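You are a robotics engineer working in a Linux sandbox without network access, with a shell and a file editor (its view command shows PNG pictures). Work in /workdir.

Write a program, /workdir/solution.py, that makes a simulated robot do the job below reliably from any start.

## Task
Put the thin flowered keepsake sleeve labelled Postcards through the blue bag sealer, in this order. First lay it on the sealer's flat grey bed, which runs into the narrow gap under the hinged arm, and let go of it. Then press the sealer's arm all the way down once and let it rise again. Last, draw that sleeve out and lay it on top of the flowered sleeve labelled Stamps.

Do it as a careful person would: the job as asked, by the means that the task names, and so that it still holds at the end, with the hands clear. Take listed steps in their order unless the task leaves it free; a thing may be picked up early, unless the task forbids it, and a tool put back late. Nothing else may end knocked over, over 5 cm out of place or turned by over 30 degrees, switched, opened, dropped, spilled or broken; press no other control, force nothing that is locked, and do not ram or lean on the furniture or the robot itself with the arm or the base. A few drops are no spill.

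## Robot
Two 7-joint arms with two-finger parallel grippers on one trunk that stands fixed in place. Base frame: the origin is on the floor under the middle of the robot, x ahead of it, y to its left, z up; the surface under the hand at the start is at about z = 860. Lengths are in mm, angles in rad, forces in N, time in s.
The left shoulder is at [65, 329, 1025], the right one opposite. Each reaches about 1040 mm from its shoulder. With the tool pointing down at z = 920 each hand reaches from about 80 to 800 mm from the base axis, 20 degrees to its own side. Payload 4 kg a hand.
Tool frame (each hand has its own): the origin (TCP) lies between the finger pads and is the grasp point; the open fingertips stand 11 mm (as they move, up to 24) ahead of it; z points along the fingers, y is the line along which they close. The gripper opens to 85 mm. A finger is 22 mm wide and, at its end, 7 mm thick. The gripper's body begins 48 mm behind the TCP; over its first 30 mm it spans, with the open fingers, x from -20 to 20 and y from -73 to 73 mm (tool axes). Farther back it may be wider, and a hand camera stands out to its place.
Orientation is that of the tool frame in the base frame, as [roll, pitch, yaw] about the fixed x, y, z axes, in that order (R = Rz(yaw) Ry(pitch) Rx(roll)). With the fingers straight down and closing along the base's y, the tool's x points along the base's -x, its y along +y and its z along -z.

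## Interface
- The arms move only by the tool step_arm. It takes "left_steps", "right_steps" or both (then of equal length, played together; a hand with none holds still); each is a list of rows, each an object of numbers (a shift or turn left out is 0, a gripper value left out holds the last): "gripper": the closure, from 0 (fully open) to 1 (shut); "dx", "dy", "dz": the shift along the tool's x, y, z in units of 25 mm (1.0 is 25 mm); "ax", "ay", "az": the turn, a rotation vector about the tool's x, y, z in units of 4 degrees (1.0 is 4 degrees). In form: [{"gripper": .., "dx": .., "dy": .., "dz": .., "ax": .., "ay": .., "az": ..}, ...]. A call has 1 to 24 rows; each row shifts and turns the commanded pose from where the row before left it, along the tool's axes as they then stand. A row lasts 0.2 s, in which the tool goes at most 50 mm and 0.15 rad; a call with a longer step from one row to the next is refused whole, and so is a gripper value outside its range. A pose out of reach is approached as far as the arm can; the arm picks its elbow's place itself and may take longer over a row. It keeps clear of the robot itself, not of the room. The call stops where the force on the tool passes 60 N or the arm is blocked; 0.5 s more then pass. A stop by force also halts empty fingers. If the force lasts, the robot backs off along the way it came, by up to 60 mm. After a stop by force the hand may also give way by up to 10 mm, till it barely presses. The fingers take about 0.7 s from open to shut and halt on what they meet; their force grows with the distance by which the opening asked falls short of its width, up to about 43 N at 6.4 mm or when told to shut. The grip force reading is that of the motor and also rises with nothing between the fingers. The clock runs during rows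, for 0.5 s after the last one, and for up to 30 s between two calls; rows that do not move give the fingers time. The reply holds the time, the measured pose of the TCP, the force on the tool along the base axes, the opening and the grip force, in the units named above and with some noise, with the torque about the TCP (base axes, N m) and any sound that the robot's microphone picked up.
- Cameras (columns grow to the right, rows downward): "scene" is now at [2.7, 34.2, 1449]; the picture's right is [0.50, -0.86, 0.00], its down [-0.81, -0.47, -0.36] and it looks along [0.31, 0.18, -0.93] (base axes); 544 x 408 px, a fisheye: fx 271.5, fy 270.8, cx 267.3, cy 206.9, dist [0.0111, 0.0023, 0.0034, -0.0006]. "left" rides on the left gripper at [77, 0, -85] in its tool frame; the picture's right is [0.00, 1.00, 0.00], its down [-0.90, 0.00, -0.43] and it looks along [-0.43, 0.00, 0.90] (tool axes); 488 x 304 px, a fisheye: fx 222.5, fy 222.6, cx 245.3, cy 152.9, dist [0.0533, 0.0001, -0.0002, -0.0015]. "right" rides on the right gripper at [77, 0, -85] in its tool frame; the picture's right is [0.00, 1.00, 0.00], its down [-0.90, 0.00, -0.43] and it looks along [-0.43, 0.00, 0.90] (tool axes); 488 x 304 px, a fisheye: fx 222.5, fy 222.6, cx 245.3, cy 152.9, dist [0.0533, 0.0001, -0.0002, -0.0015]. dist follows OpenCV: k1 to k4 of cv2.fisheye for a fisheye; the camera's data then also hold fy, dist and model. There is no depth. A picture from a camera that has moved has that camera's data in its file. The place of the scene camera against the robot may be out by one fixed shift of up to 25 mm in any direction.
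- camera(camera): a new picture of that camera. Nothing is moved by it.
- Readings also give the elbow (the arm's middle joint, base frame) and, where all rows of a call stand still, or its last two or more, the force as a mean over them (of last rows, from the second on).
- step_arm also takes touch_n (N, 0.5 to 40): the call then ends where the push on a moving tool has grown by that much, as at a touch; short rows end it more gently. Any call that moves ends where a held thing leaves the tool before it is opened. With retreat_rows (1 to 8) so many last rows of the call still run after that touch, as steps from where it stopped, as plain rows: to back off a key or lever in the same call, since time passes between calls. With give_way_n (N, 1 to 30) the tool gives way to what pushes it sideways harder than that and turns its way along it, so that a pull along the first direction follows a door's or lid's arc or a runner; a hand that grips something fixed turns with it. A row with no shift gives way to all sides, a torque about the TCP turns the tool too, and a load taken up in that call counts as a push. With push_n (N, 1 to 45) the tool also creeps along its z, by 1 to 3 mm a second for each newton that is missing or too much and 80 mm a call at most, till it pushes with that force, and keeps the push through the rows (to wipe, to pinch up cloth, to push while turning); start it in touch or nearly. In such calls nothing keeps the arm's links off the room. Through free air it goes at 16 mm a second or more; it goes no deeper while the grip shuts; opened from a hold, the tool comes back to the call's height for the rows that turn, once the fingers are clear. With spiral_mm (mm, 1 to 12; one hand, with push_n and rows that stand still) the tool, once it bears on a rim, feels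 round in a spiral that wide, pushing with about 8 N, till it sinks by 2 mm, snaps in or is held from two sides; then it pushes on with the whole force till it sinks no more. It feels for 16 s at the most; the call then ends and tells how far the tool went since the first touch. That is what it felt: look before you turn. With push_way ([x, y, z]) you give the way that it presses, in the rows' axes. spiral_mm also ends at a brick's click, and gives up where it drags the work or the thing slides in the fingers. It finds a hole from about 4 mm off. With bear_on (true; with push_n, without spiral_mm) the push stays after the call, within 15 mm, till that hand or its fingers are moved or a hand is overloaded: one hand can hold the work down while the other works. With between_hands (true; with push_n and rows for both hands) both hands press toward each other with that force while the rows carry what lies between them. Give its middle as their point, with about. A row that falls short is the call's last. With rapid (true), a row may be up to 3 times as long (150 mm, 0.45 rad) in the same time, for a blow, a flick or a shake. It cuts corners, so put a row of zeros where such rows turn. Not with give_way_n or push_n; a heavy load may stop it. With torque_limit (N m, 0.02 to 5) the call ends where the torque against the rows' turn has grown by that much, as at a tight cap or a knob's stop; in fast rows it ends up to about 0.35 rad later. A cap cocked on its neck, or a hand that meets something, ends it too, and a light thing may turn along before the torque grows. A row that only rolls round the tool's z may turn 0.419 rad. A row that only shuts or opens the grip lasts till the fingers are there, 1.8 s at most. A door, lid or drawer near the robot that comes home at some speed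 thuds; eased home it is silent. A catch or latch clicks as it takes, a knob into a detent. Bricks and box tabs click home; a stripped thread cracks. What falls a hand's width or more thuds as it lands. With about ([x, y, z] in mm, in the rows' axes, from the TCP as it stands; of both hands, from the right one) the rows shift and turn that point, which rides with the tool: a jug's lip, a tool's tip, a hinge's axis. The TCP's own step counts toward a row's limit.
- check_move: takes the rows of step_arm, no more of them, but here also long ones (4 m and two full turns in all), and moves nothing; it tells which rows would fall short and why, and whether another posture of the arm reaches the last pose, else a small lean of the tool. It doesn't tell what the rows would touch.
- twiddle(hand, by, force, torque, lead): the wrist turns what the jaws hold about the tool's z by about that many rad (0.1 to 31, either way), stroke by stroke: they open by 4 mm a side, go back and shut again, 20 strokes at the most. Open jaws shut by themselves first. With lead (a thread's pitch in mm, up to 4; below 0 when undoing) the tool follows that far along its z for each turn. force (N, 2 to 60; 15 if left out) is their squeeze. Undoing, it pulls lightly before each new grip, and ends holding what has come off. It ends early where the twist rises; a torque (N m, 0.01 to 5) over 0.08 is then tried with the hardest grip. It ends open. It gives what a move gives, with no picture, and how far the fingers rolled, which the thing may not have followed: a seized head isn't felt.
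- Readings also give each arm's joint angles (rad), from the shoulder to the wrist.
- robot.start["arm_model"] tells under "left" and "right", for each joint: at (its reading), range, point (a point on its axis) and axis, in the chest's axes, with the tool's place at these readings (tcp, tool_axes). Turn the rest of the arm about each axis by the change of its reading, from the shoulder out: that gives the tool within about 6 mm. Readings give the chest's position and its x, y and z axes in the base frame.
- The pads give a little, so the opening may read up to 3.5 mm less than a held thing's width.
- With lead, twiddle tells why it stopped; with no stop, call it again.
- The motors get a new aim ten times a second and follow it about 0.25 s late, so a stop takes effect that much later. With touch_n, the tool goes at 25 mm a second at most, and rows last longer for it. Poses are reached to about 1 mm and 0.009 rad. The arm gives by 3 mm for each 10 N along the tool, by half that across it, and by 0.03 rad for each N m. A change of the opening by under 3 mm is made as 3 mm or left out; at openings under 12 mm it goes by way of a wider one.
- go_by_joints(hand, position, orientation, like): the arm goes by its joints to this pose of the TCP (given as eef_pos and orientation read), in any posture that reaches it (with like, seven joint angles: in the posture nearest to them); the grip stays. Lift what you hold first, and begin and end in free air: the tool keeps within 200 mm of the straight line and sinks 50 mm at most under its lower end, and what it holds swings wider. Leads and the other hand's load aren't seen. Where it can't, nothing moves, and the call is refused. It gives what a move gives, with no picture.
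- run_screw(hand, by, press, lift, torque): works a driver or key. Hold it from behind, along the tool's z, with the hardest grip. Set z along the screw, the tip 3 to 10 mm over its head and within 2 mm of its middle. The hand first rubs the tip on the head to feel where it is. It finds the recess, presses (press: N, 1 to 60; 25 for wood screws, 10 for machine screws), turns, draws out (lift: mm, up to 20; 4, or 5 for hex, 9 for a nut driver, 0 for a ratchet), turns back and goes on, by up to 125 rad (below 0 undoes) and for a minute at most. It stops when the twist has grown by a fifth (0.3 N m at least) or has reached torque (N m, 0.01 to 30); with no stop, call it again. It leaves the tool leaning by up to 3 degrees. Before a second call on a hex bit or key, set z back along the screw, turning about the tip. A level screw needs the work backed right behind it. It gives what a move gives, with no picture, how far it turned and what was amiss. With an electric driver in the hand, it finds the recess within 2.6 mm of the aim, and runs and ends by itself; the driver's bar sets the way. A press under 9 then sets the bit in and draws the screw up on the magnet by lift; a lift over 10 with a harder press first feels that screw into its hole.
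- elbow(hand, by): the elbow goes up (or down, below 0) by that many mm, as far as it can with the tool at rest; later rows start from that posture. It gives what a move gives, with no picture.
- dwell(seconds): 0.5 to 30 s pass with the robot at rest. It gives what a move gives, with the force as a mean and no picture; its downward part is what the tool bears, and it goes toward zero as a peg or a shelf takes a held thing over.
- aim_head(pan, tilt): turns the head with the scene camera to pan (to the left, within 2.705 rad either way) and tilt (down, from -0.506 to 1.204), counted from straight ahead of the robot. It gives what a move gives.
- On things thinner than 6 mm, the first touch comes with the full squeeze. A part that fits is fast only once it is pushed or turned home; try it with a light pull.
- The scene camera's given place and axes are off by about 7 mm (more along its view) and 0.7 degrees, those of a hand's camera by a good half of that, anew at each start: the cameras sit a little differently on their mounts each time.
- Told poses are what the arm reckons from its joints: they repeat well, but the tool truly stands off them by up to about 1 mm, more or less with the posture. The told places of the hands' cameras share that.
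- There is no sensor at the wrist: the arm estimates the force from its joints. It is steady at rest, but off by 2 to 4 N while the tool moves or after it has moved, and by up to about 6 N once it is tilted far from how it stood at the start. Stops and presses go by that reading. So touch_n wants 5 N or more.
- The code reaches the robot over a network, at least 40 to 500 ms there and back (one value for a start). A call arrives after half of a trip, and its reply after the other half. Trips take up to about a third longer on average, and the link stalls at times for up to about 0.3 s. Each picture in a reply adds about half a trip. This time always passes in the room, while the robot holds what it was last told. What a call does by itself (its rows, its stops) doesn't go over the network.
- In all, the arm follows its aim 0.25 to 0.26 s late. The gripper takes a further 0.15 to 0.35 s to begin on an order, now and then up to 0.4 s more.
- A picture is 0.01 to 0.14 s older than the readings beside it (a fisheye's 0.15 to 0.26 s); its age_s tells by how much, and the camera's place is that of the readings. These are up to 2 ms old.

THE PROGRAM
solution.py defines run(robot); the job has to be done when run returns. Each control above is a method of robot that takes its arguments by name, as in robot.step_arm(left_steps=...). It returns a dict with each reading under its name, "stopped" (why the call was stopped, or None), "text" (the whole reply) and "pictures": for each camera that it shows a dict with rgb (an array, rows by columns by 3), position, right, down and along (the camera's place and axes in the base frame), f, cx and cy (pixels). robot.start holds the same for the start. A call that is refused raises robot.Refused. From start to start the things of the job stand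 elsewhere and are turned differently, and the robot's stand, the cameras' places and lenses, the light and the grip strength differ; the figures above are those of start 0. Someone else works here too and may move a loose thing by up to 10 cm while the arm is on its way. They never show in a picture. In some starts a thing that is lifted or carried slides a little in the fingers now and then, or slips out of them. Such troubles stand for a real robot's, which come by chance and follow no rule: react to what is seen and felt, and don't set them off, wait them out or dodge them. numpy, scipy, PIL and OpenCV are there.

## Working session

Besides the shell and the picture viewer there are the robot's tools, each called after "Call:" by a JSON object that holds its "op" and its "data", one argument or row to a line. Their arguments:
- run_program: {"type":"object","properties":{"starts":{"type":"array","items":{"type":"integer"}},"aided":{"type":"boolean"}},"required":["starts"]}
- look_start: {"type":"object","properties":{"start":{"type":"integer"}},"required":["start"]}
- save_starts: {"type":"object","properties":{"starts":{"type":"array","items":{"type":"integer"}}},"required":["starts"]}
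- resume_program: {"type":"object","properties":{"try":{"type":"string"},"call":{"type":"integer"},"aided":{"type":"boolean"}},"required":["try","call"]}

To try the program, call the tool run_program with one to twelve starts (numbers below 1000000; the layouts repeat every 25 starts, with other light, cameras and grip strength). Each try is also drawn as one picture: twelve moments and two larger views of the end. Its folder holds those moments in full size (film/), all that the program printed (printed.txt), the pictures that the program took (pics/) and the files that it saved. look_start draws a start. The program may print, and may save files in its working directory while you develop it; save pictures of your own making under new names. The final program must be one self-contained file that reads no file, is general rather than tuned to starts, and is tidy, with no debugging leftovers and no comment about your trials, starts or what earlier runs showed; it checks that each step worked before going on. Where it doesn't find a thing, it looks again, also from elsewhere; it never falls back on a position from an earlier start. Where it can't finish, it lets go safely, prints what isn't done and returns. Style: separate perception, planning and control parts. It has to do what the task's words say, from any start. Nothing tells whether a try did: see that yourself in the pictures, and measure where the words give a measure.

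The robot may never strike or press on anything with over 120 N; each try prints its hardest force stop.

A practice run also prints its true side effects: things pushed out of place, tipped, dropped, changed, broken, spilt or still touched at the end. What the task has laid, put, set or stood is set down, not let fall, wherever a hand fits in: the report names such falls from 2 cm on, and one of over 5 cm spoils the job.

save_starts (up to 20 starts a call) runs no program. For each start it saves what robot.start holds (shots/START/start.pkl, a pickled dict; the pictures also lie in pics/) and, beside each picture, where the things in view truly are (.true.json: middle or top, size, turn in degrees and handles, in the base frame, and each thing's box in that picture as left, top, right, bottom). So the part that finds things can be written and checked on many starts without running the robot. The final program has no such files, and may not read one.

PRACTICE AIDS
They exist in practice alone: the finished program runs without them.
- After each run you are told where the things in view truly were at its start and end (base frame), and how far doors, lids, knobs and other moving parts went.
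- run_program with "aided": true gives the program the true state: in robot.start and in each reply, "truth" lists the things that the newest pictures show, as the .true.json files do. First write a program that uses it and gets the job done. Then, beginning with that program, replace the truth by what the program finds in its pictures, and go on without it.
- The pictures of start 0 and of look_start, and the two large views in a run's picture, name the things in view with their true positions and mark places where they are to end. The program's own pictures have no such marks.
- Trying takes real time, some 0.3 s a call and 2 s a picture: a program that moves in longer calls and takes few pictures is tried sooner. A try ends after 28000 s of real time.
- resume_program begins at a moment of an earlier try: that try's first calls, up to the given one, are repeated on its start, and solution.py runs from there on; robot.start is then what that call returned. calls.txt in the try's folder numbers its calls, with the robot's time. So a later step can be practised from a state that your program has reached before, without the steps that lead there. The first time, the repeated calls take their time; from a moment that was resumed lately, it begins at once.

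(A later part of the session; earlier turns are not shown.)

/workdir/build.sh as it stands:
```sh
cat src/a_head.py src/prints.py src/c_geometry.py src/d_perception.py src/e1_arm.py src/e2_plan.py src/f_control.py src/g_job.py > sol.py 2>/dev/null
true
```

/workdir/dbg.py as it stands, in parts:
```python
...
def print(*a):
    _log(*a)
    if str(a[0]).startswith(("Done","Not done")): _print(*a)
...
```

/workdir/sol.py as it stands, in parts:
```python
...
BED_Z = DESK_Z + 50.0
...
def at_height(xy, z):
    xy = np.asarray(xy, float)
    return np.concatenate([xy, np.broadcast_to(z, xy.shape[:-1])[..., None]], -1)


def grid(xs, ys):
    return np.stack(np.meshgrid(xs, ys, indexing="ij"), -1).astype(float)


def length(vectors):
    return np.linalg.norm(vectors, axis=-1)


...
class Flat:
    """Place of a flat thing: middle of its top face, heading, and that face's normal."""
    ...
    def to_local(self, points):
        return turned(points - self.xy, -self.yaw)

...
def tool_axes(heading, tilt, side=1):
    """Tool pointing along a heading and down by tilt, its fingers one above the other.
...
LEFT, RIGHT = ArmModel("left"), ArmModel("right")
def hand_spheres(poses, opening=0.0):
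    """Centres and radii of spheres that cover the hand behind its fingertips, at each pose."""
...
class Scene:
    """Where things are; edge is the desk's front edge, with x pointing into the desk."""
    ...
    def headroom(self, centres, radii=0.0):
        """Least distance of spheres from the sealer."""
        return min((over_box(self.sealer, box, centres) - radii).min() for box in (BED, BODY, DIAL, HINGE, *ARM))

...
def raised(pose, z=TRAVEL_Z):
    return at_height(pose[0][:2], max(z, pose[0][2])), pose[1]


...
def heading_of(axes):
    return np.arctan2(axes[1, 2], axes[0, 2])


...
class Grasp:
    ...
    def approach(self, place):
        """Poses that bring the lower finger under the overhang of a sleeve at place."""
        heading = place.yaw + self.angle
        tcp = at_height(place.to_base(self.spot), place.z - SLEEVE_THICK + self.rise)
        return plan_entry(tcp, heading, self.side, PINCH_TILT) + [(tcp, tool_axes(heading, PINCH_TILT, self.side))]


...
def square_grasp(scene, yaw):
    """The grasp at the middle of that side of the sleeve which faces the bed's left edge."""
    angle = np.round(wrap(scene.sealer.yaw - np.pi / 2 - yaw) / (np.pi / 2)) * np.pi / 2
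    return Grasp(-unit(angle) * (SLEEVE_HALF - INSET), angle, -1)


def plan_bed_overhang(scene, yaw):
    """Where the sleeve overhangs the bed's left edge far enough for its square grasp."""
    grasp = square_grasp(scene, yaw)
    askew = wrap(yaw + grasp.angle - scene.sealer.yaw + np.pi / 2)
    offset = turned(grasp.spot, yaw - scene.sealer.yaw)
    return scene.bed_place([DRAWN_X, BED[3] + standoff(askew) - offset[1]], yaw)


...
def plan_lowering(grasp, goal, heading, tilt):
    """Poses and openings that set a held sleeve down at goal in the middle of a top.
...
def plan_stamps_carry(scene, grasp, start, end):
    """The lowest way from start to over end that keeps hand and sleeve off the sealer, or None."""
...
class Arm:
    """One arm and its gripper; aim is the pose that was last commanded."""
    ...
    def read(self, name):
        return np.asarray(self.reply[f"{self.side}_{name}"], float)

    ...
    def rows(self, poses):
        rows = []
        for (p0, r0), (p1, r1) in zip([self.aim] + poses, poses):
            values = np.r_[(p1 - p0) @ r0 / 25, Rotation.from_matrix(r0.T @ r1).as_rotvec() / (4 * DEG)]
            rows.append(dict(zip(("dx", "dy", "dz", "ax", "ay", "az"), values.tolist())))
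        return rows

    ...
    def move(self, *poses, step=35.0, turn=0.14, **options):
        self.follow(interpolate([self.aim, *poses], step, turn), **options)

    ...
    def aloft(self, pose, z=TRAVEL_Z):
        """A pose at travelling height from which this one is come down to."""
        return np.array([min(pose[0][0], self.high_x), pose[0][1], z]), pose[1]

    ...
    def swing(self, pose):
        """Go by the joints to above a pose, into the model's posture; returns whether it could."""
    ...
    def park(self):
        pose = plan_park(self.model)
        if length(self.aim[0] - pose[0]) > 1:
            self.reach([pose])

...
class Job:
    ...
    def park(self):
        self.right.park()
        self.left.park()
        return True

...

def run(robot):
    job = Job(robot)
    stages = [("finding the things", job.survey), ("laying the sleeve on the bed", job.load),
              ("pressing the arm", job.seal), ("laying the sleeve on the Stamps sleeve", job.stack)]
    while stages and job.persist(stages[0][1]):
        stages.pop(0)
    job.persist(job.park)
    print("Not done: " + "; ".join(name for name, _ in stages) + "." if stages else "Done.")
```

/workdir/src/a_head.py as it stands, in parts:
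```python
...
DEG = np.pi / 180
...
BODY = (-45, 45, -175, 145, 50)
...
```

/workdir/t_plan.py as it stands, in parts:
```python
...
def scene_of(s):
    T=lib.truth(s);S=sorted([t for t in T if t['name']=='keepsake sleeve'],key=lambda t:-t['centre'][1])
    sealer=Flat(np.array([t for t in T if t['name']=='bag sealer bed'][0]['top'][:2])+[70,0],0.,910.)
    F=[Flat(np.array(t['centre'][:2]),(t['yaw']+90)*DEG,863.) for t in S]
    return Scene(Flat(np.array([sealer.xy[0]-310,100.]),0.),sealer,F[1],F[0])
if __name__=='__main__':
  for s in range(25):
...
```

```bash
cd /workdir && cat > t_win.py <<'E'
from t_plan import *
import sys
def cands(scene,grasp,start):
    sealer,stamps=scene.sealer,scene.stamps
    out={}
    for heading,tilt in grid(np.arange(-130,21,10)*DEG,np.array([24,33,42])*DEG).reshape(-1,2):
        lower,openings=plan_lowering(grasp,stamps,heading,tilt)
        centres,radii=hand_spheres([lower[0],lower[5],lower[10],lower[-1]],30)
        room=scene.headroom(centres,radii)
        reach=min(LEFT.room(pose) for pose in (lower[0],lower[-1],raised(lower[0],1000),raised(lower[-1])))
        behind=(sealer.to_local(centres[...,:2])[...,0]+radii).max()-max(sealer.to_local(stamps.xy)[0]+50,BODY[1])
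        c='s' if room<10 else 'r' if reach<15 else 'b' if behind>0 else None
        carry=None
        if c is None:
            carry=plan_stamps_carry(scene,grasp,start,lower[0])
            c='c' if not carry else '#'
        out[round(heading/DEG),round(tilt/DEG)]=(c,carry,lower)
    return out
if __name__=='__main__':
  print('headings -130..20; tilt 24|33|42 ; side +1 || side -1')
  for s in range(25):
    sc=scene_of(s);o=f'{s:2d} '
    for side in (1,-1):
        g=replace(square_grasp(sc,0.),side=side)
        C=cands(sc,g,g.approach(plan_bed_overhang(sc,0.))[-1])
        o+='|'.join(''.join(C[h,t][0] for h in range(-130,21,10)) for t in (24,33,42))+' || '
    print(o)
E
time python t_win.py
```

```text
headings -130..20; tilt 24|33|42 ; side +1 || side -1
 0 sss###rrrrrrrcrr|b#########rrccrr|b#############rr || sss###rrrrrrrcrr|b#########rrccrr|b#############rr || 
 1 sssssssr#rrrrcrr|ssssss###rrrccrr|s#############rr || sssssssr#rrrrcrr|ssssss###rrrccrr|s#############rr || 
 2 bsssss#######rrr|bbbs#########rrr|rbbb##########rr || sssss########rrr|bbbs#########rrr|rbb###########rr || 
 3 ssss#####rr#rrrr|bb##########rrrr|bb##########rrrr || ssss#####rr#rrrr|bb##########rrrr|bb##########rrrr || 
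 4 b#########rrrrrr|r#########rrrrrr|rr########rrrrrr || b#########rrrrrr|r#########rrrrrr|rr########rrrrrr || 
 5 rrbssssssss####r|rrbsssssss#####r|rrbssssss######r || ssssssss#######r|ssssssss#######r|rsbsssss#######r || 
 6 rssssssss######r|rssssssss######r|rrsssssss######r || sssssss########r|sssssss########r|ssssss#########r || 
 7 ss######rrrrrrrr|#########rrccrrr|#############rrr || ss######rrrrrrrr|#########rrccrrr|#############rrr || 
 8 ssssss####rrccrr|bsssss########rr|bss###########rr || sssss#####rrccrr|ssss##########rr|bss###########rr || 
 9 ss##rrrrrrrrrrrr|b####rrrrrrrrrrr|#########rrrrccr || ss##rrrrrrrrrrrr|b####rrrrrrrrrrr|#########rrrrccr || 
10 r########rrrrrrr|r########rrrrrrr|rr#######rrrrrrr || r########rrrrrrr|r########rrrrrrr|rr#######rrrrrrr || 
11 ss######rrrrrrrr|b########rrcrrrr|############rrrr || ss######rrrrrrrr|b########rrcrrrr|############rrrr || 
12 ssssssrrrrrrrrcr|sbs###rrr##rrc#r|sb############## || ssssssrrrrrrrrcr|sb####rrr##rrc#r|sb############## || 
13 ssssssssrr######|ssssssss########|bsssssss######## || ssssssssrr######|ssssss##########|ssssss########## || 
14 sssssssrr##rccrr|bssssss########r|bbss###########r || sssss##rr##rccrr|ssss###########r|bbss###########r || 
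15 sssssssss#######|sssssssss#######|sssssssss######r || sssssssss#######|sssssss#########|sssssss########r || 
16 ss###rrr#rrrrrrr|b########rrrccrr|##########rc##rr || ss###rrr#rrrrrrr|b########rrrccrr|##########rc##rr || 
17 sss#####rrrrrrrr|b#######rrrcrrrr|b###########rrrr || sss#####rrrrrrrr|b#######rrrcrrrr|b###########rrrr || 
18 sssssrrrrrrrrrrr|b###rrrrrrrrrrrc|######rr#rrrrrcc || sssssrrrrrrrrrrr|b###rrrrrrrrrrrc|######rr#rrrrrcc || 
19 sssssss#######rr|ssssss########rr|rsss###########r || sssss#########rr|ssss##########rr|rsss###########r || 
20 ssssss########rr|bsss##########rr|bss###########rr || ssss##########rr|sss###########rr|bss###########rr || 
21 bsssssss######rr|bsssssss######rr|rssss##########r || ssssss########rr|sssss#########rr|rssss##########r || 
22 sss#####rrrrrrrr|b#######rrrrrrrr|#########r##rrrr || sss#####rrrrrrrr|b#######rrrrrrrr|#########r##rrrr || 
23 sssssrrrrrrrrrrr|b####rrrrrrrrrrr|########rrrrrccr || sssssrrrrrrrrrrr|b####rrrrrrrrrrr|########rrrrrccr || 
24 sssssssss#######|rssssssss#######|rsssssss######## || sssssss#########|ssssss##########|ssssss########## || 
real	0m21.508s
user	0m19.962s
sys	0m0.156s
```

```bash
cd /workdir && python - <<'E'
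from t_plan import *
L=[(scene_of(s).sealer.xy.round().tolist(),scene_of(s).stamps.xy.round().tolist(),round(float(scene_of(s).stamps.yaw),2)) for s in range(25)]
src=open('t_win.py').read()
c=src[src.index('def cands'):src.index("if __name__")]
open('x_map.py','w').write(f'''
LAY={L}
{c}
def run(robot):
    F=open('log.txt','w')
    T=[t for t in robot.start['truth'] if t['name']=='keepsake sleeve']
    me=min(range(5),key=lambda s:min(length(np.array(t['centre'][:2])-LAY[s][1]) for t in T))
    left,right=Arm(robot,LEFT),Arm(robot,RIGHT)
    left.high_x=right.high_x=380
    right.park();left.park()
    for side in (1,-1):
      for s in range(me,25,5):
        a,b,y=LAY[s]
        sc=Scene(Flat(np.array([a[0]-310,100.]),0.),Flat(np.array(a),0.,910.),Flat(np.array(b),y,863.),None)
        g=replace(square_grasp(sc,0.),side=side)
        ap=g.approach(plan_bed_overhang(sc,0.))
        left.swing(left.aloft(ap[0]));left.move(left.aloft(ap[0]))
        C=cands(sc,g,ap[-1]);R={{}}
        for k,(c,carry,lower) in C.items():
            if c in 'rc#' and k[1]!=24:
                if not carry:
                    z=BED_Z+90
                    carry=[(at_height(ap[-1][0][:2],z),tool_axes(heading_of(ap[-1][1]),18*DEG,side)),raised(lower[0],z)]
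                way=ap+carry+[lower[0],lower[10],lower[-1],raised(lower[-1],1000)]
                try:
                    t=robot.check_move(left_steps=left.rows(way)).get('left hand would fall short')
                except robot.Refused as e: t='refused'
                if t: print(s,side,k,c,t[:230],file=open('why.txt','a'))
                d='B' if t and 'body' in t else 'J' if t and 'joint' in t else 'X' if t else '+'
                c=d if c=='#' else dict(B='v',J='j',X='x')[d] if t else 'o'
            else: c='.'
            R[k]=c
        print(f'{{s:2d}} {{side:2d}}','|'.join(''.join(R[h,t] for h in range(-130,21,10)) for t in (33,42)),np.round(left.read('joint angles'),1).tolist(),file=F,flush=True)
''')
E
sh build.sh; cat sol.py x_map.py > solution.py
```

```text
(no output)
```

Call:
{"op": "run_program", "data": {
  "starts": [0,1,2,3,4],
  "aided": true
}}

```text
start 0: the program ran to its end; ended at 153 s after 288 calls; force stops 0; side effects: none; picture: runs/024_start0/film.png
truly, at the start (base frame, mm): keepsake sleeve middle [242.0, 149.0, 861.0], turned 1.0 degrees; bag sealer bed top [440.0, 195.0, 910.0], turned 90.0 degrees; bag sealer arm middle [510.0, 201.0, 976.0], turned to -0.0 degrees (shut 0.0, open 16.0); keepsake sleeve middle [330.0, -182.0, 861.0], turned 109.0 degrees; bag sealer timer dial middle [456.0, 45.0, 884.0], turned to 0.0 degrees (shut 0.0, open 120.0); bag sealer middle [432.0, 180.0, 902.0], turned -90.0 degrees; slide viewer power switch middle [445.0, -330.0, 909.0], turned to -0.0 degrees (shut 0.0, open 40.0); slide viewer middle [540.0, -380.0, 945.0], turned -90.0 degrees; bag sealer cord middle [689.0, 187.0, 875.0]; bag sealer plug middle [788.0, 180.0, 970.0], turned -90.0 degrees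; slide viewer focus dial middle [442.0, -415.0, 903.0], turned to 0.0 degrees (shut 0.0, open 180.0)
truly, at the end (base frame, mm): keepsake sleeve middle [242.0, 149.0, 861.0], turned 1.0 degrees; bag sealer bed top [440.0, 195.0, 910.0], turned 90.0 degrees; bag sealer arm middle [510.0, 201.0, 976.0], turned to -0.0 degrees (shut 0.0, open 16.0); keepsake sleeve middle [330.0, -182.0, 861.0], turned 109.0 degrees; photo slide middle [300.0, -550.0, 865.0], turned -90.0 degrees; photo slide middle [360.0, -550.0, 865.0], turned -90.0 degrees; photo slide middle [300.0, -610.0, 865.0], turned -90.0 degrees; slide tray middle [330.0, -610.0, 866.0], turned 90.0 degrees; photo slide middle [360.0, -610.0, 865.0], turned -90.0 degrees; slide viewer focus dial middle [442.0, -415.0, 903.0], turned to 0.0 degrees (shut 0.0, open 180.0); photo slide middle [300.0, -670.0, 865.0], turned -90.0 degrees; photo slide middle [360.0, -670.0, 865.0], turned -90.0 degrees; bag sealer middle [432.0, 180.0, 902.0], turned -90.0 degrees; slide viewer power switch middle [445.0, -330.0, 909.0], turned to -0.0 degrees (shut 0.0, open 40.0); slide viewer middle [540.0, -380.0, 945.0], turned -90.0 degrees; brass bangle middle [290.0, -820.0, 866.0], turned 90.0 degrees
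truly, parts that move: bag sealer arm turns from 0 (shut) to 16 (open) degrees: -0 at the start, -0 to -0 on the way, -0 at the end; bag sealer timer dial turns from 0 (shut) to 120 (open) degrees: 0 at the start, 0 to 0 on the way, 0 at the end; slide viewer power switch turns from 0 (shut) to 40 (open) degrees: -0 at the start, -0 to -0 on the way, -0 at the end; slide viewer focus dial turns from 0 (shut) to 180 (open) degrees: 0 at the start, 0 to 0 on the way, 0 at the end

start 1: the program ran to its end; ended at 119 s after 297 calls; force stops 0; side effects: none; picture: runs/024_start1/film.png
truly, at the start (base frame, mm): keepsake sleeve middle [190.0, 68.0, 861.0], turned -180.0 degrees; bag sealer bed top [390.0, 95.0, 910.0], turned 90.0 degrees; bag sealer arm middle [460.0, 101.0, 976.0], turned to -0.0 degrees (shut 0.0, open 16.0); keepsake sleeve middle [306.0, -199.0, 861.0], turned 98.0 degrees; bag sealer middle [382.0, 80.0, 902.0], turned -90.0 degrees; bag sealer timer dial middle [406.0, -55.0, 884.0], turned to 0.0 degrees (shut 0.0, open 120.0); slide viewer power switch middle [395.0, -430.0, 909.0], turned to -0.0 degrees (shut 0.0, open 40.0); bag sealer cord middle [639.0, 87.0, 875.0]; small carton middle [620.0, -120.0, 1560.0], turned -89.0 degrees; bag sealer plug middle [738.0, 80.0, 970.0], turned -90.0 degrees
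truly, at the end (base frame, mm): keepsake sleeve middle [190.0, 68.0, 861.0], turned -180.0 degrees; bag sealer bed top [390.0, 95.0, 910.0], turned 90.0 degrees; bag sealer arm middle [460.0, 101.0, 976.0], turned to -0.0 degrees (shut 0.0, open 16.0); keepsake sleeve middle [306.0, -199.0, 861.0], turned 98.0 degrees; slide viewer focus dial middle [392.0, -515.0, 903.0], turned to 0.0 degrees (shut 0.0, open 180.0); slide viewer power switch middle [395.0, -430.0, 909.0], turned to -0.0 degrees (shut 0.0, open 40.0); slide viewer middle [490.0, -480.0, 945.0], turned -90.0 degrees; photo slide middle [310.0, -650.0, 865.0], turned -90.0 degrees; photo slide middle [250.0, -650.0, 865.0], turned -90.0 degrees; photo slide middle [310.0, -710.0, 865.0], turned -90.0 degrees; slide tray middle [280.0, -710.0, 866.0], turned 90.0 degrees; photo slide middle [250.0, -710.0, 865.0], turned -90.0 degrees; photo slide middle [310.0, -770.0, 865.0], turned -90.0 degrees; photo slide middle [250.0, -770.0, 865.0], turned -90.0 degrees; bag sealer middle [382.0, 80.0, 902.0], turned -90.0 degrees; slide viewer plug middle [738.0, -600.0, 970.0], turned -90.0 degrees
truly, parts that move: bag sealer arm turns from 0 (shut) to 16 (open) degrees: -0 at the start, -0 to -0 on the way, -0 at the end; bag sealer timer dial turns from 0 (shut) to 120 (open) degrees: 0 at the start, 0 to 0 on the way, 0 at the end; slide viewer power switch turns from 0 (shut) to 40 (open) degrees: -0 at the start, -0 to -0 on the way, -0 at the end; slide viewer focus dial turns from 0 (shut) to 180 (open) degrees: 0 at the start, 0 to 0 on the way, 0 at the end

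start 2: the program ran to its end; ended at 95 s after 336 calls; force stops 0; side effects: none; picture: runs/024_start2/film.png
truly, at the start (base frame, mm): keepsake sleeve middle [190.0, 117.0, 861.0], turned -180.0 degrees; bag sealer bed top [390.0, 145.0, 910.0], turned 90.0 degrees; bag sealer arm middle [460.0, 151.0, 976.0], turned to -0.0 degrees (shut 0.0, open 16.0); keepsake sleeve middle [393.0, -226.0, 861.0], turned 101.0 degrees; bag sealer middle [382.0, 130.0, 902.0], turned -90.0 degrees; bag sealer timer dial middle [406.0, -5.0, 884.0], turned to 0.0 degrees (shut 0.0, open 120.0); slide viewer power switch middle [395.0, -380.0, 909.0], turned to -0.0 degrees (shut 0.0, open 40.0); bag sealer cord middle [639.0, 136.0, 875.0]; small carton middle [620.0, -70.0, 1560.0], turned -89.0 degrees; slide viewer middle [490.0, -430.0, 945.0], turned -90.0 degrees; bag sealer plug middle [738.0, 130.0, 970.0], turned -90.0 degrees
truly, at the end (base frame, mm): keepsake sleeve middle [190.0, 117.0, 861.0], turned -180.0 degrees; bag sealer bed top [390.0, 145.0, 910.0], turned 90.0 degrees; bag sealer arm middle [460.0, 151.0, 976.0], turned to -0.0 degrees (shut 0.0, open 16.0); keepsake sleeve middle [393.0, -226.0, 861.0], turned 101.0 degrees; slide viewer focus dial middle [392.0, -465.0, 903.0], turned to 0.0 degrees (shut 0.0, open 180.0); photo slide middle [310.0, -600.0, 865.0], turned -90.0 degrees; slide viewer power switch middle [395.0, -380.0, 909.0], turned to -0.0 degrees (shut 0.0, open 40.0); photo slide middle [250.0, -600.0, 865.0], turned -90.0 degrees; slide viewer middle [490.0, -430.0, 945.0], turned -90.0 degrees; photo slide middle [310.0, -660.0, 865.0], turned -90.0 degrees; slide tray middle [280.0, -660.0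, 866.0], turned 90.0 degrees; photo slide middle [250.0, -660.0, 865.0], turned -90.0 degrees; photo slide middle [310.0, -720.0, 865.0], turned -90.0 degrees; photo slide middle [250.0, -720.0, 865.0], turned -90.0 degrees; bag sealer middle [382.0, 130.0, 902.0], turned -90.0 degrees; brass bangle middle [240.0, -870.0, 866.0], turned 90.0 degrees
truly, parts that move: bag sealer arm turns from 0 (shut) to 16 (open) degrees: -0 at the start, -0 to -0 on the way, -0 at the end; bag sealer timer dial turns from 0 (shut) to 120 (open) degrees: 0 at the start, 0 to 0 on the way, 0 at the end; slide viewer power switch turns from 0 (shut) to 40 (open) degrees: -0 at the start, -0 to -0 on the way, -0 at the end; slide viewer focus dial turns from 0 (shut) to 180 (open) degrees: 0 at the start, 0 to 0 on the way, 0 at the end

start 3: the program ran to its end; ended at 88 s after 308 calls; force stops 0; side effects: none; picture: runs/024_start3/film.png
truly, at the start (base frame, mm): keepsake sleeve middle [200.0, 136.0, 861.0], turned -173.0 degrees; bag sealer bed top [390.0, 95.0, 910.0], turned 90.0 degrees; bag sealer arm middle [460.0, 101.0, 976.0], turned to -0.0 degrees (shut 0.0, open 16.0); keepsake sleeve middle [334.0, -272.0, 861.0], turned 76.0 degrees; bag sealer timer dial middle [406.0, -55.0, 884.0], turned to 0.0 degrees (shut 0.0, open 120.0); bag sealer middle [382.0, 80.0, 902.0], turned -90.0 degrees; slide viewer power switch middle [395.0, -430.0, 909.0], turned to -0.0 degrees (shut 0.0, open 40.0); slide viewer middle [490.0, -480.0, 945.0], turned -90.0 degrees; bag sealer plug middle [738.0, 80.0, 970.0], turned -90.0 degrees; bag sealer cord middle [639.0, 86.0, 875.0]; slide viewer focus dial middle [392.0, -515.0, 903.0], turned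 to 0.0 degrees (shut 0.0, open 180.0)
truly, at the end (base frame, mm): keepsake sleeve middle [200.0, 136.0, 861.0], turned -173.0 degrees; bag sealer bed top [390.0, 95.0, 910.0], turned 90.0 degrees; bag sealer arm middle [460.0, 101.0, 976.0], turned to -0.0 degrees (shut 0.0, open 16.0); keepsake sleeve middle [334.0, -272.0, 861.0], turned 76.0 degrees; slide viewer focus dial middle [392.0, -515.0, 903.0], turned to 0.0 degrees (shut 0.0, open 180.0); slide viewer power switch middle [395.0, -430.0, 909.0], turned to -0.0 degrees (shut 0.0, open 40.0); slide viewer middle [490.0, -480.0, 945.0], turned -90.0 degrees; photo slide middle [310.0, -650.0, 865.0], turned -90.0 degrees; photo slide middle [250.0, -650.0, 865.0], turned -90.0 degrees; photo slide middle [310.0, -710.0, 865.0], turned -90.0 degrees; slide tray middle [280.0, -710.0, 866.0], turned 90.0 degrees; photo slide middle [250.0, -710.0, 865.0], turned -90.0 degrees; photo slide middle [310.0, -770.0, 865.0], turned -90.0 degrees; photo slide middle [250.0, -770.0, 865.0], turned -90.0 degrees; bag sealer middle [382.0, 80.0, 902.0], turned -90.0 degrees; slide viewer plug middle [738.0, -600.0, 970.0], turned -90.0 degrees
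truly, parts that move: bag sealer arm turns from 0 (shut) to 16 (open) degrees: -0 at the start, -0 to -0 on the way, -0 at the end; bag sealer timer dial turns from 0 (shut) to 120 (open) degrees: 0 at the start, 0 to 0 on the way, 0 at the end; slide viewer power switch turns from 0 (shut) to 40 (open) degrees: -0 at the start, -0 to -0 on the way, -0 at the end; slide viewer focus dial turns from 0 (shut) to 180 (open) degrees: 0 at the start, 0 to 0 on the way, 0 at the end

start 4: the program ran to its end; ended at 159 s after 300 calls; force stops 0; side effects: none; picture: runs/024_start4/film.png
truly, at the start (base frame, mm): keepsake sleeve middle [250.0, 151.0, 861.0], turned -9.0 degrees; bag sealer bed top [440.0, 145.0, 910.0], turned 90.0 degrees; bag sealer arm middle [510.0, 151.0, 976.0], turned to -0.0 degrees (shut 0.0, open 16.0); keepsake sleeve middle [279.0, -354.0, 861.0], turned 40.0 degrees; bag sealer middle [432.0, 130.0, 902.0], turned -90.0 degrees; bag sealer timer dial middle [456.0, -5.0, 884.0], turned to 0.0 degrees (shut 0.0, open 120.0); bag sealer cord middle [689.0, 136.0, 875.0]; bag sealer plug middle [788.0, 130.0, 970.0], turned -90.0 degrees; slide viewer power switch middle [445.0, -380.0, 909.0], turned to -0.0 degrees (shut 0.0, open 40.0)
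truly, at the end (base frame, mm): keepsake sleeve middle [250.0, 151.0, 861.0], turned -9.0 degrees; bag sealer bed top [440.0, 145.0, 910.0], turned 90.0 degrees; bag sealer arm middle [510.0, 151.0, 976.0], turned to -0.0 degrees (shut 0.0, open 16.0); keepsake sleeve middle [279.0, -354.0, 861.0], turned 40.0 degrees; slide viewer focus dial middle [442.0, -465.0, 903.0], turned to 0.0 degrees (shut 0.0, open 180.0); photo slide middle [300.0, -600.0, 865.0], turned -90.0 degrees; photo slide middle [360.0, -600.0, 865.0], turned -90.0 degrees; slide tray middle [330.0, -660.0, 866.0], turned 90.0 degrees; photo slide middle [300.0, -660.0, 865.0], turned -90.0 degrees; photo slide middle [360.0, -660.0, 865.0], turned -90.0 degrees; slide viewer power switch middle [445.0, -380.0, 909.0], turned to -0.0 degrees (shut 0.0, open 40.0); photo slide middle [300.0, -720.0, 865.0], turned -90.0 degrees; photo slide middle [360.0, -720.0, 865.0], turned -90.0 degrees; slide viewer middle [540.0, -430.0, 945.0], turned -90.0 degrees; bag sealer middle [432.0, 130.0, 902.0], turned -90.0 degrees; brass bangle middle [290.0, -870.0, 866.0], turned 90.0 degrees
truly, parts that move: bag sealer arm turns from 0 (shut) to 16 (open) degrees: -0 at the start, -0 to -0 on the way, -0 at the end; bag sealer timer dial turns from 0 (shut) to 120 (open) degrees: 0 at the start, 0 to 0 on the way, 0 at the end; slide viewer power switch turns from 0 (shut) to 40 (open) degrees: -0 at the start, -0 to -0 on the way, -0 at the end; slide viewer focus dial turns from 0 (shut) to 180 (open) degrees: 0 at the start, 0 to 0 on the way, 0 at the end
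```

```bash
cd /workdir; cat runs/024_*/log.txt | sort -n -k1,1 -k2,2r; cat runs/024_*/why.txt | grep -E '^(6|13) ' | grep " # " | cut -c1-200 | head -8
```

```text
 0 -1 .++++++++Bjjjjjj|.+++B+++++BBBBjj [-0.6, 0.1, -0.1, 1.6, -0.4, 1.6, -2.6]
 0  1 .+++++++++jjjjjj|.+++++++++++++jj [-0.6, 0.1, -0.0, 1.6, -0.4, 1.6, 0.6]
 1 -1 ......+++jjjjjjj|.++B+++++BBBBBjj [-0.4, -0.1, -0.1, 1.8, -0.4, 1.6, -2.8]
 1  1 ......+++jjjjjjj|.+++++++++++++jj [-0.3, -0.1, 0.0, 1.8, -0.4, 1.6, 0.4]
 2 -1 ....+++++BBBBjjj|o..+J+++++BBBBjj [-0.5, -0.0, -0.0, 1.8, -0.4, 1.6, -2.6]
 2  1 ....+++++++++jjj|o...++++++++++jj [-0.5, -0.0, 0.0, 1.8, -0.4, 1.6, 0.5]
 3 -1 ..+++++++BBBjjjj|..+J+++++BBJjjjj [-0.4, -0.1, -0.0, 1.8, -0.4, 1.6, -2.8]
 3  1 ..++++++++++jjjj|..++++++++++jjjj [-0.3, -0.1, 0.0, 1.8, -0.4, 1.6, 0.4]
 4 -1 o+JJ++++XXjjjjjj|jjJJ++++XXjjjjjj [-0.5, 0.1, -0.1, 1.7, -0.4, 1.6, -2.7]
 4  1 o+++++++++jjjjjj|oo++++++++jjjjjj [-0.5, 0.1, -0.1, 1.7, -0.4, 1.6, 0.5]
 5 -1 ........++BBBBBj|o.......++++BBBj [-0.5, -0.0, -0.0, 1.8, -0.4, 1.6, -2.6]
 5  1 oo........+++++j|oo.......++++++j [-0.6, -0.0, -0.1, 1.8, -0.4, 1.6, 0.5]
 6 -1 .......++++BBBBj|......++++++BBBj [-0.4, 0.1, 0.0, 1.7, -0.4, 1.6, -2.7]
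 6  1 o........++++++j|oo.......++++++j [-0.4, 0.1, -0.0, 1.7, -0.4, 1.6, 0.5]
 7 -1 +++B++++Bjjjjjjj|+++B+++++BBBBjjj [-0.5, 0.1, -0.1, 1.7, -0.4, 1.6, -2.7]
 7  1 +++++++++jjjjjjj|+++++++++++++jjj [-0.4, 0.1, 0.0, 1.7, -0.4, 1.6, 0.5]
 8 -1 ....+++++BBBBBjj|...+J+++++BBBBjj [-0.4, -0.0, 0.1, 1.8, -0.4, 1.6, -2.6]
 8  1 ......++++++++jj|...+++++++++++jj [-0.5, -0.0, 0.0, 1.8, -0.4, 1.6, 0.5]
 9 -1 .++++jjjjjjjjjjj|+++B+++++jjjjjjj [-0.6, 0.0, 0.1, 1.7, -0.3, 1.7, -2.5]
 9  1 .++++jjjjjjjjjjj|+++++++++jjjjjjj [-0.6, 0.0, 0.0, 1.7, -0.3, 1.7, 0.7]
10 -1 jJJJ++++Xjjjjjjj|jjJJ+++++jjjjjjj [-0.5, 0.1, -0.1, 1.7, -0.4, 1.6, -2.7]
10  1 o++++++++jjjjjjj|oo+++++++jjjjjjj [-0.5, 0.1, -0.1, 1.7, -0.4, 1.6, 0.5]
11 -1 .++B++++Bjjjjjjj|+++B+++++BBBjjjj [-0.4, 0.1, 0.0, 1.7, -0.4, 1.6, -2.7]
11  1 .++++++++jjjjjjj|++++++++++++jjjj [-0.4, 0.1, -0.0, 1.7, -0.4, 1.6, 0.5]
12 -1 ..++++ojj+BjjjBj|..+++++++++BBBBB [-0.5, 0.1, 0.0, 1.6, -0.4, 1.6, -2.6]
12  1 ...+++ojj++jjj+j|..++++++++++++++ [-0.4, 0.1, 0.1, 1.6, -0.4, 1.6, 0.6]
13 -1 ......++++BBBBBB|......++++++BBBB [-0.5, 0.1, 0.0, 1.6, -0.4, 1.6, -2.6]
13  1 ........++++++++|........++++++++ [-0.5, 0.1, 0.1, 1.6, -0.4, 1.6, 0.6]
14 -1 ....+++++BBBBBBj|....+++++++BBBBj [-0.6, 0.0, 0.1, 1.7, -0.3, 1.7, -2.5]
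14  1 .......++++++++j|....+++++++++++j [-0.6, 0.0, 0.1, 1.7, -0.3, 1.7, 0.7]
15 -1 .......++++BBBBB|.......J+J+++++j [-0.5, 0.1, -0.0, 1.6, -0.4, 1.6, -2.7]
15  1 .........+++++++|.........++++++o [-0.5, 0.1, -0.1, 1.6, -0.4, 1.6, 0.4]
16 -1 .++++++++jjjjjjj|+++B+++++BjjBBjj [-0.4, 0.1, 0.0, 1.7, -0.4, 1.6, -2.7]
16  1 .++++++++jjjjjjj|++++++++++jj++jj [-0.4, 0.1, 0.0, 1.7, -0.4, 1.6, 0.5]
17 -1 .+++++++jjjjjjjj|.++B+++++JBJjjjj [-0.5, -0.0, -0.0, 1.8, -0.4, 1.6, -2.6]
17  1 .+++++++jjjjjjjj|.+++++++++++jjjj [-0.4, -0.0, 0.1, 1.8, -0.4, 1.6, 0.5]
18 -1 .+++ojjjjjjjjjjj|++++++jj+jjjjjjj [-0.6, 0.0, 0.1, 1.7, -0.3, 1.7, -2.5]
18  1 .+++ojjjjjjjjjjj|++++++jj+jjjjjjj [-0.5, 0.0, 0.1, 1.7, -0.3, 1.7, 0.7]
19 -1 ....++++++BBBBjj|o...JJ+++++BBBBj [-0.5, 0.1, -0.0, 1.7, -0.4, 1.6, -2.7]
19  1 ......++++++++jj|o...+++++++++++j [-0.5, 0.1, -0.1, 1.7, -0.4, 1.6, 0.5]
20 -1 ...++++++BBBBBjj|...+JJ++++BBBBjj [-0.5, 0.1, -0.0, 1.7, -0.4, 1.6, -2.7]
20  1 ....++++++++++jj|...+++++++++++jj [-0.5, 0.1, -0.1, 1.7, -0.4, 1.6, 0.5]
21 -1 .....++++BBBBBjj|o....J++++BBBBBj [-0.5, -0.0, -0.0, 1.8, -0.4, 1.6, -2.6]
21  1 ........++++++jj|o....++++++++++j [-0.5, -0.0, 0.0, 1.8, -0.4, 1.6, 0.5]
22 -1 .+++++++jjjjjjjj|++BB++++BjBBjjjj [-0.5, -0.0, -0.0, 1.8, -0.4, 1.6, -2.6]
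22  1 .+++++++jjjjjjjj|+++++++++j++jjjj [-0.5, -0.0, -0.0, 1.8, -0.4, 1.6, 0.5]
23 -1 .++++jjjjjjjjjjj|+++B++++jjjjjjjj [-0.5, -0.0, -0.0, 1.8, -0.4, 1.6, -2.6]
23  1 .++++jjjjjjjjjjj|++++++++jjjjjjjj [-0.4, -0.0, 0.0, 1.8, -0.4, 1.6, 0.5]
24 -1 ......++++BBBBBB|......++++++BBBB [-0.6, 0.1, -0.1, 1.6, -0.4, 1.6, -2.6]
24  1 o........+++++++|o.......++++++++ [-0.6, 0.1, -0.1, 1.6, -0.4, 1.6, 0.6]
6 -1 (-20, 33) # row 7, 8, 9 (row 7: the arm would meet the robot's body; short by 14.0 mm and 0.227 rad; another posture of the arm reaches the last pose)
6 -1 (-10, 33) # row 7, 8, 9, 10 (row 7: the arm would meet the robot's body; short by 23.0 mm and 0.419 rad; another posture of the arm reaches the last pose)
6 -1 (-10, 42) # row 8 (row 8: the arm would meet the robot's body; short by 6.0 mm and 0.0 rad; another posture of the arm reaches the last pose)
6 -1 (0, 33) # row 7, 8, 9, 10, 11 (row 7: the arm would meet the robot's body; short by 30.0 mm and 0.611 rad; another posture of the arm reaches the last pose)
6 -1 (0, 42) # row 8 (row 8: the arm would meet the robot's body; short by 38.0 mm and 0.0 rad; another posture of the arm reaches the last pose)
6 -1 (10, 33) # row 7, 8, 9, 10, 11 (row 7: the arm would meet the robot's body; short by 38.0 mm and 0.785 rad; another posture of the arm reaches the last pose)
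6 -1 (10, 42) # row 7, 8 (row 7: the arm would meet the robot's body; short by 12.0 mm and 0.227 rad; another posture of the arm reaches the last pose)
13 -1 (-30, 33) # row 8 (row 8: the arm would meet the robot's body; short by 34.0 mm and 0.0 rad; another posture of the arm reaches the last pose)
```

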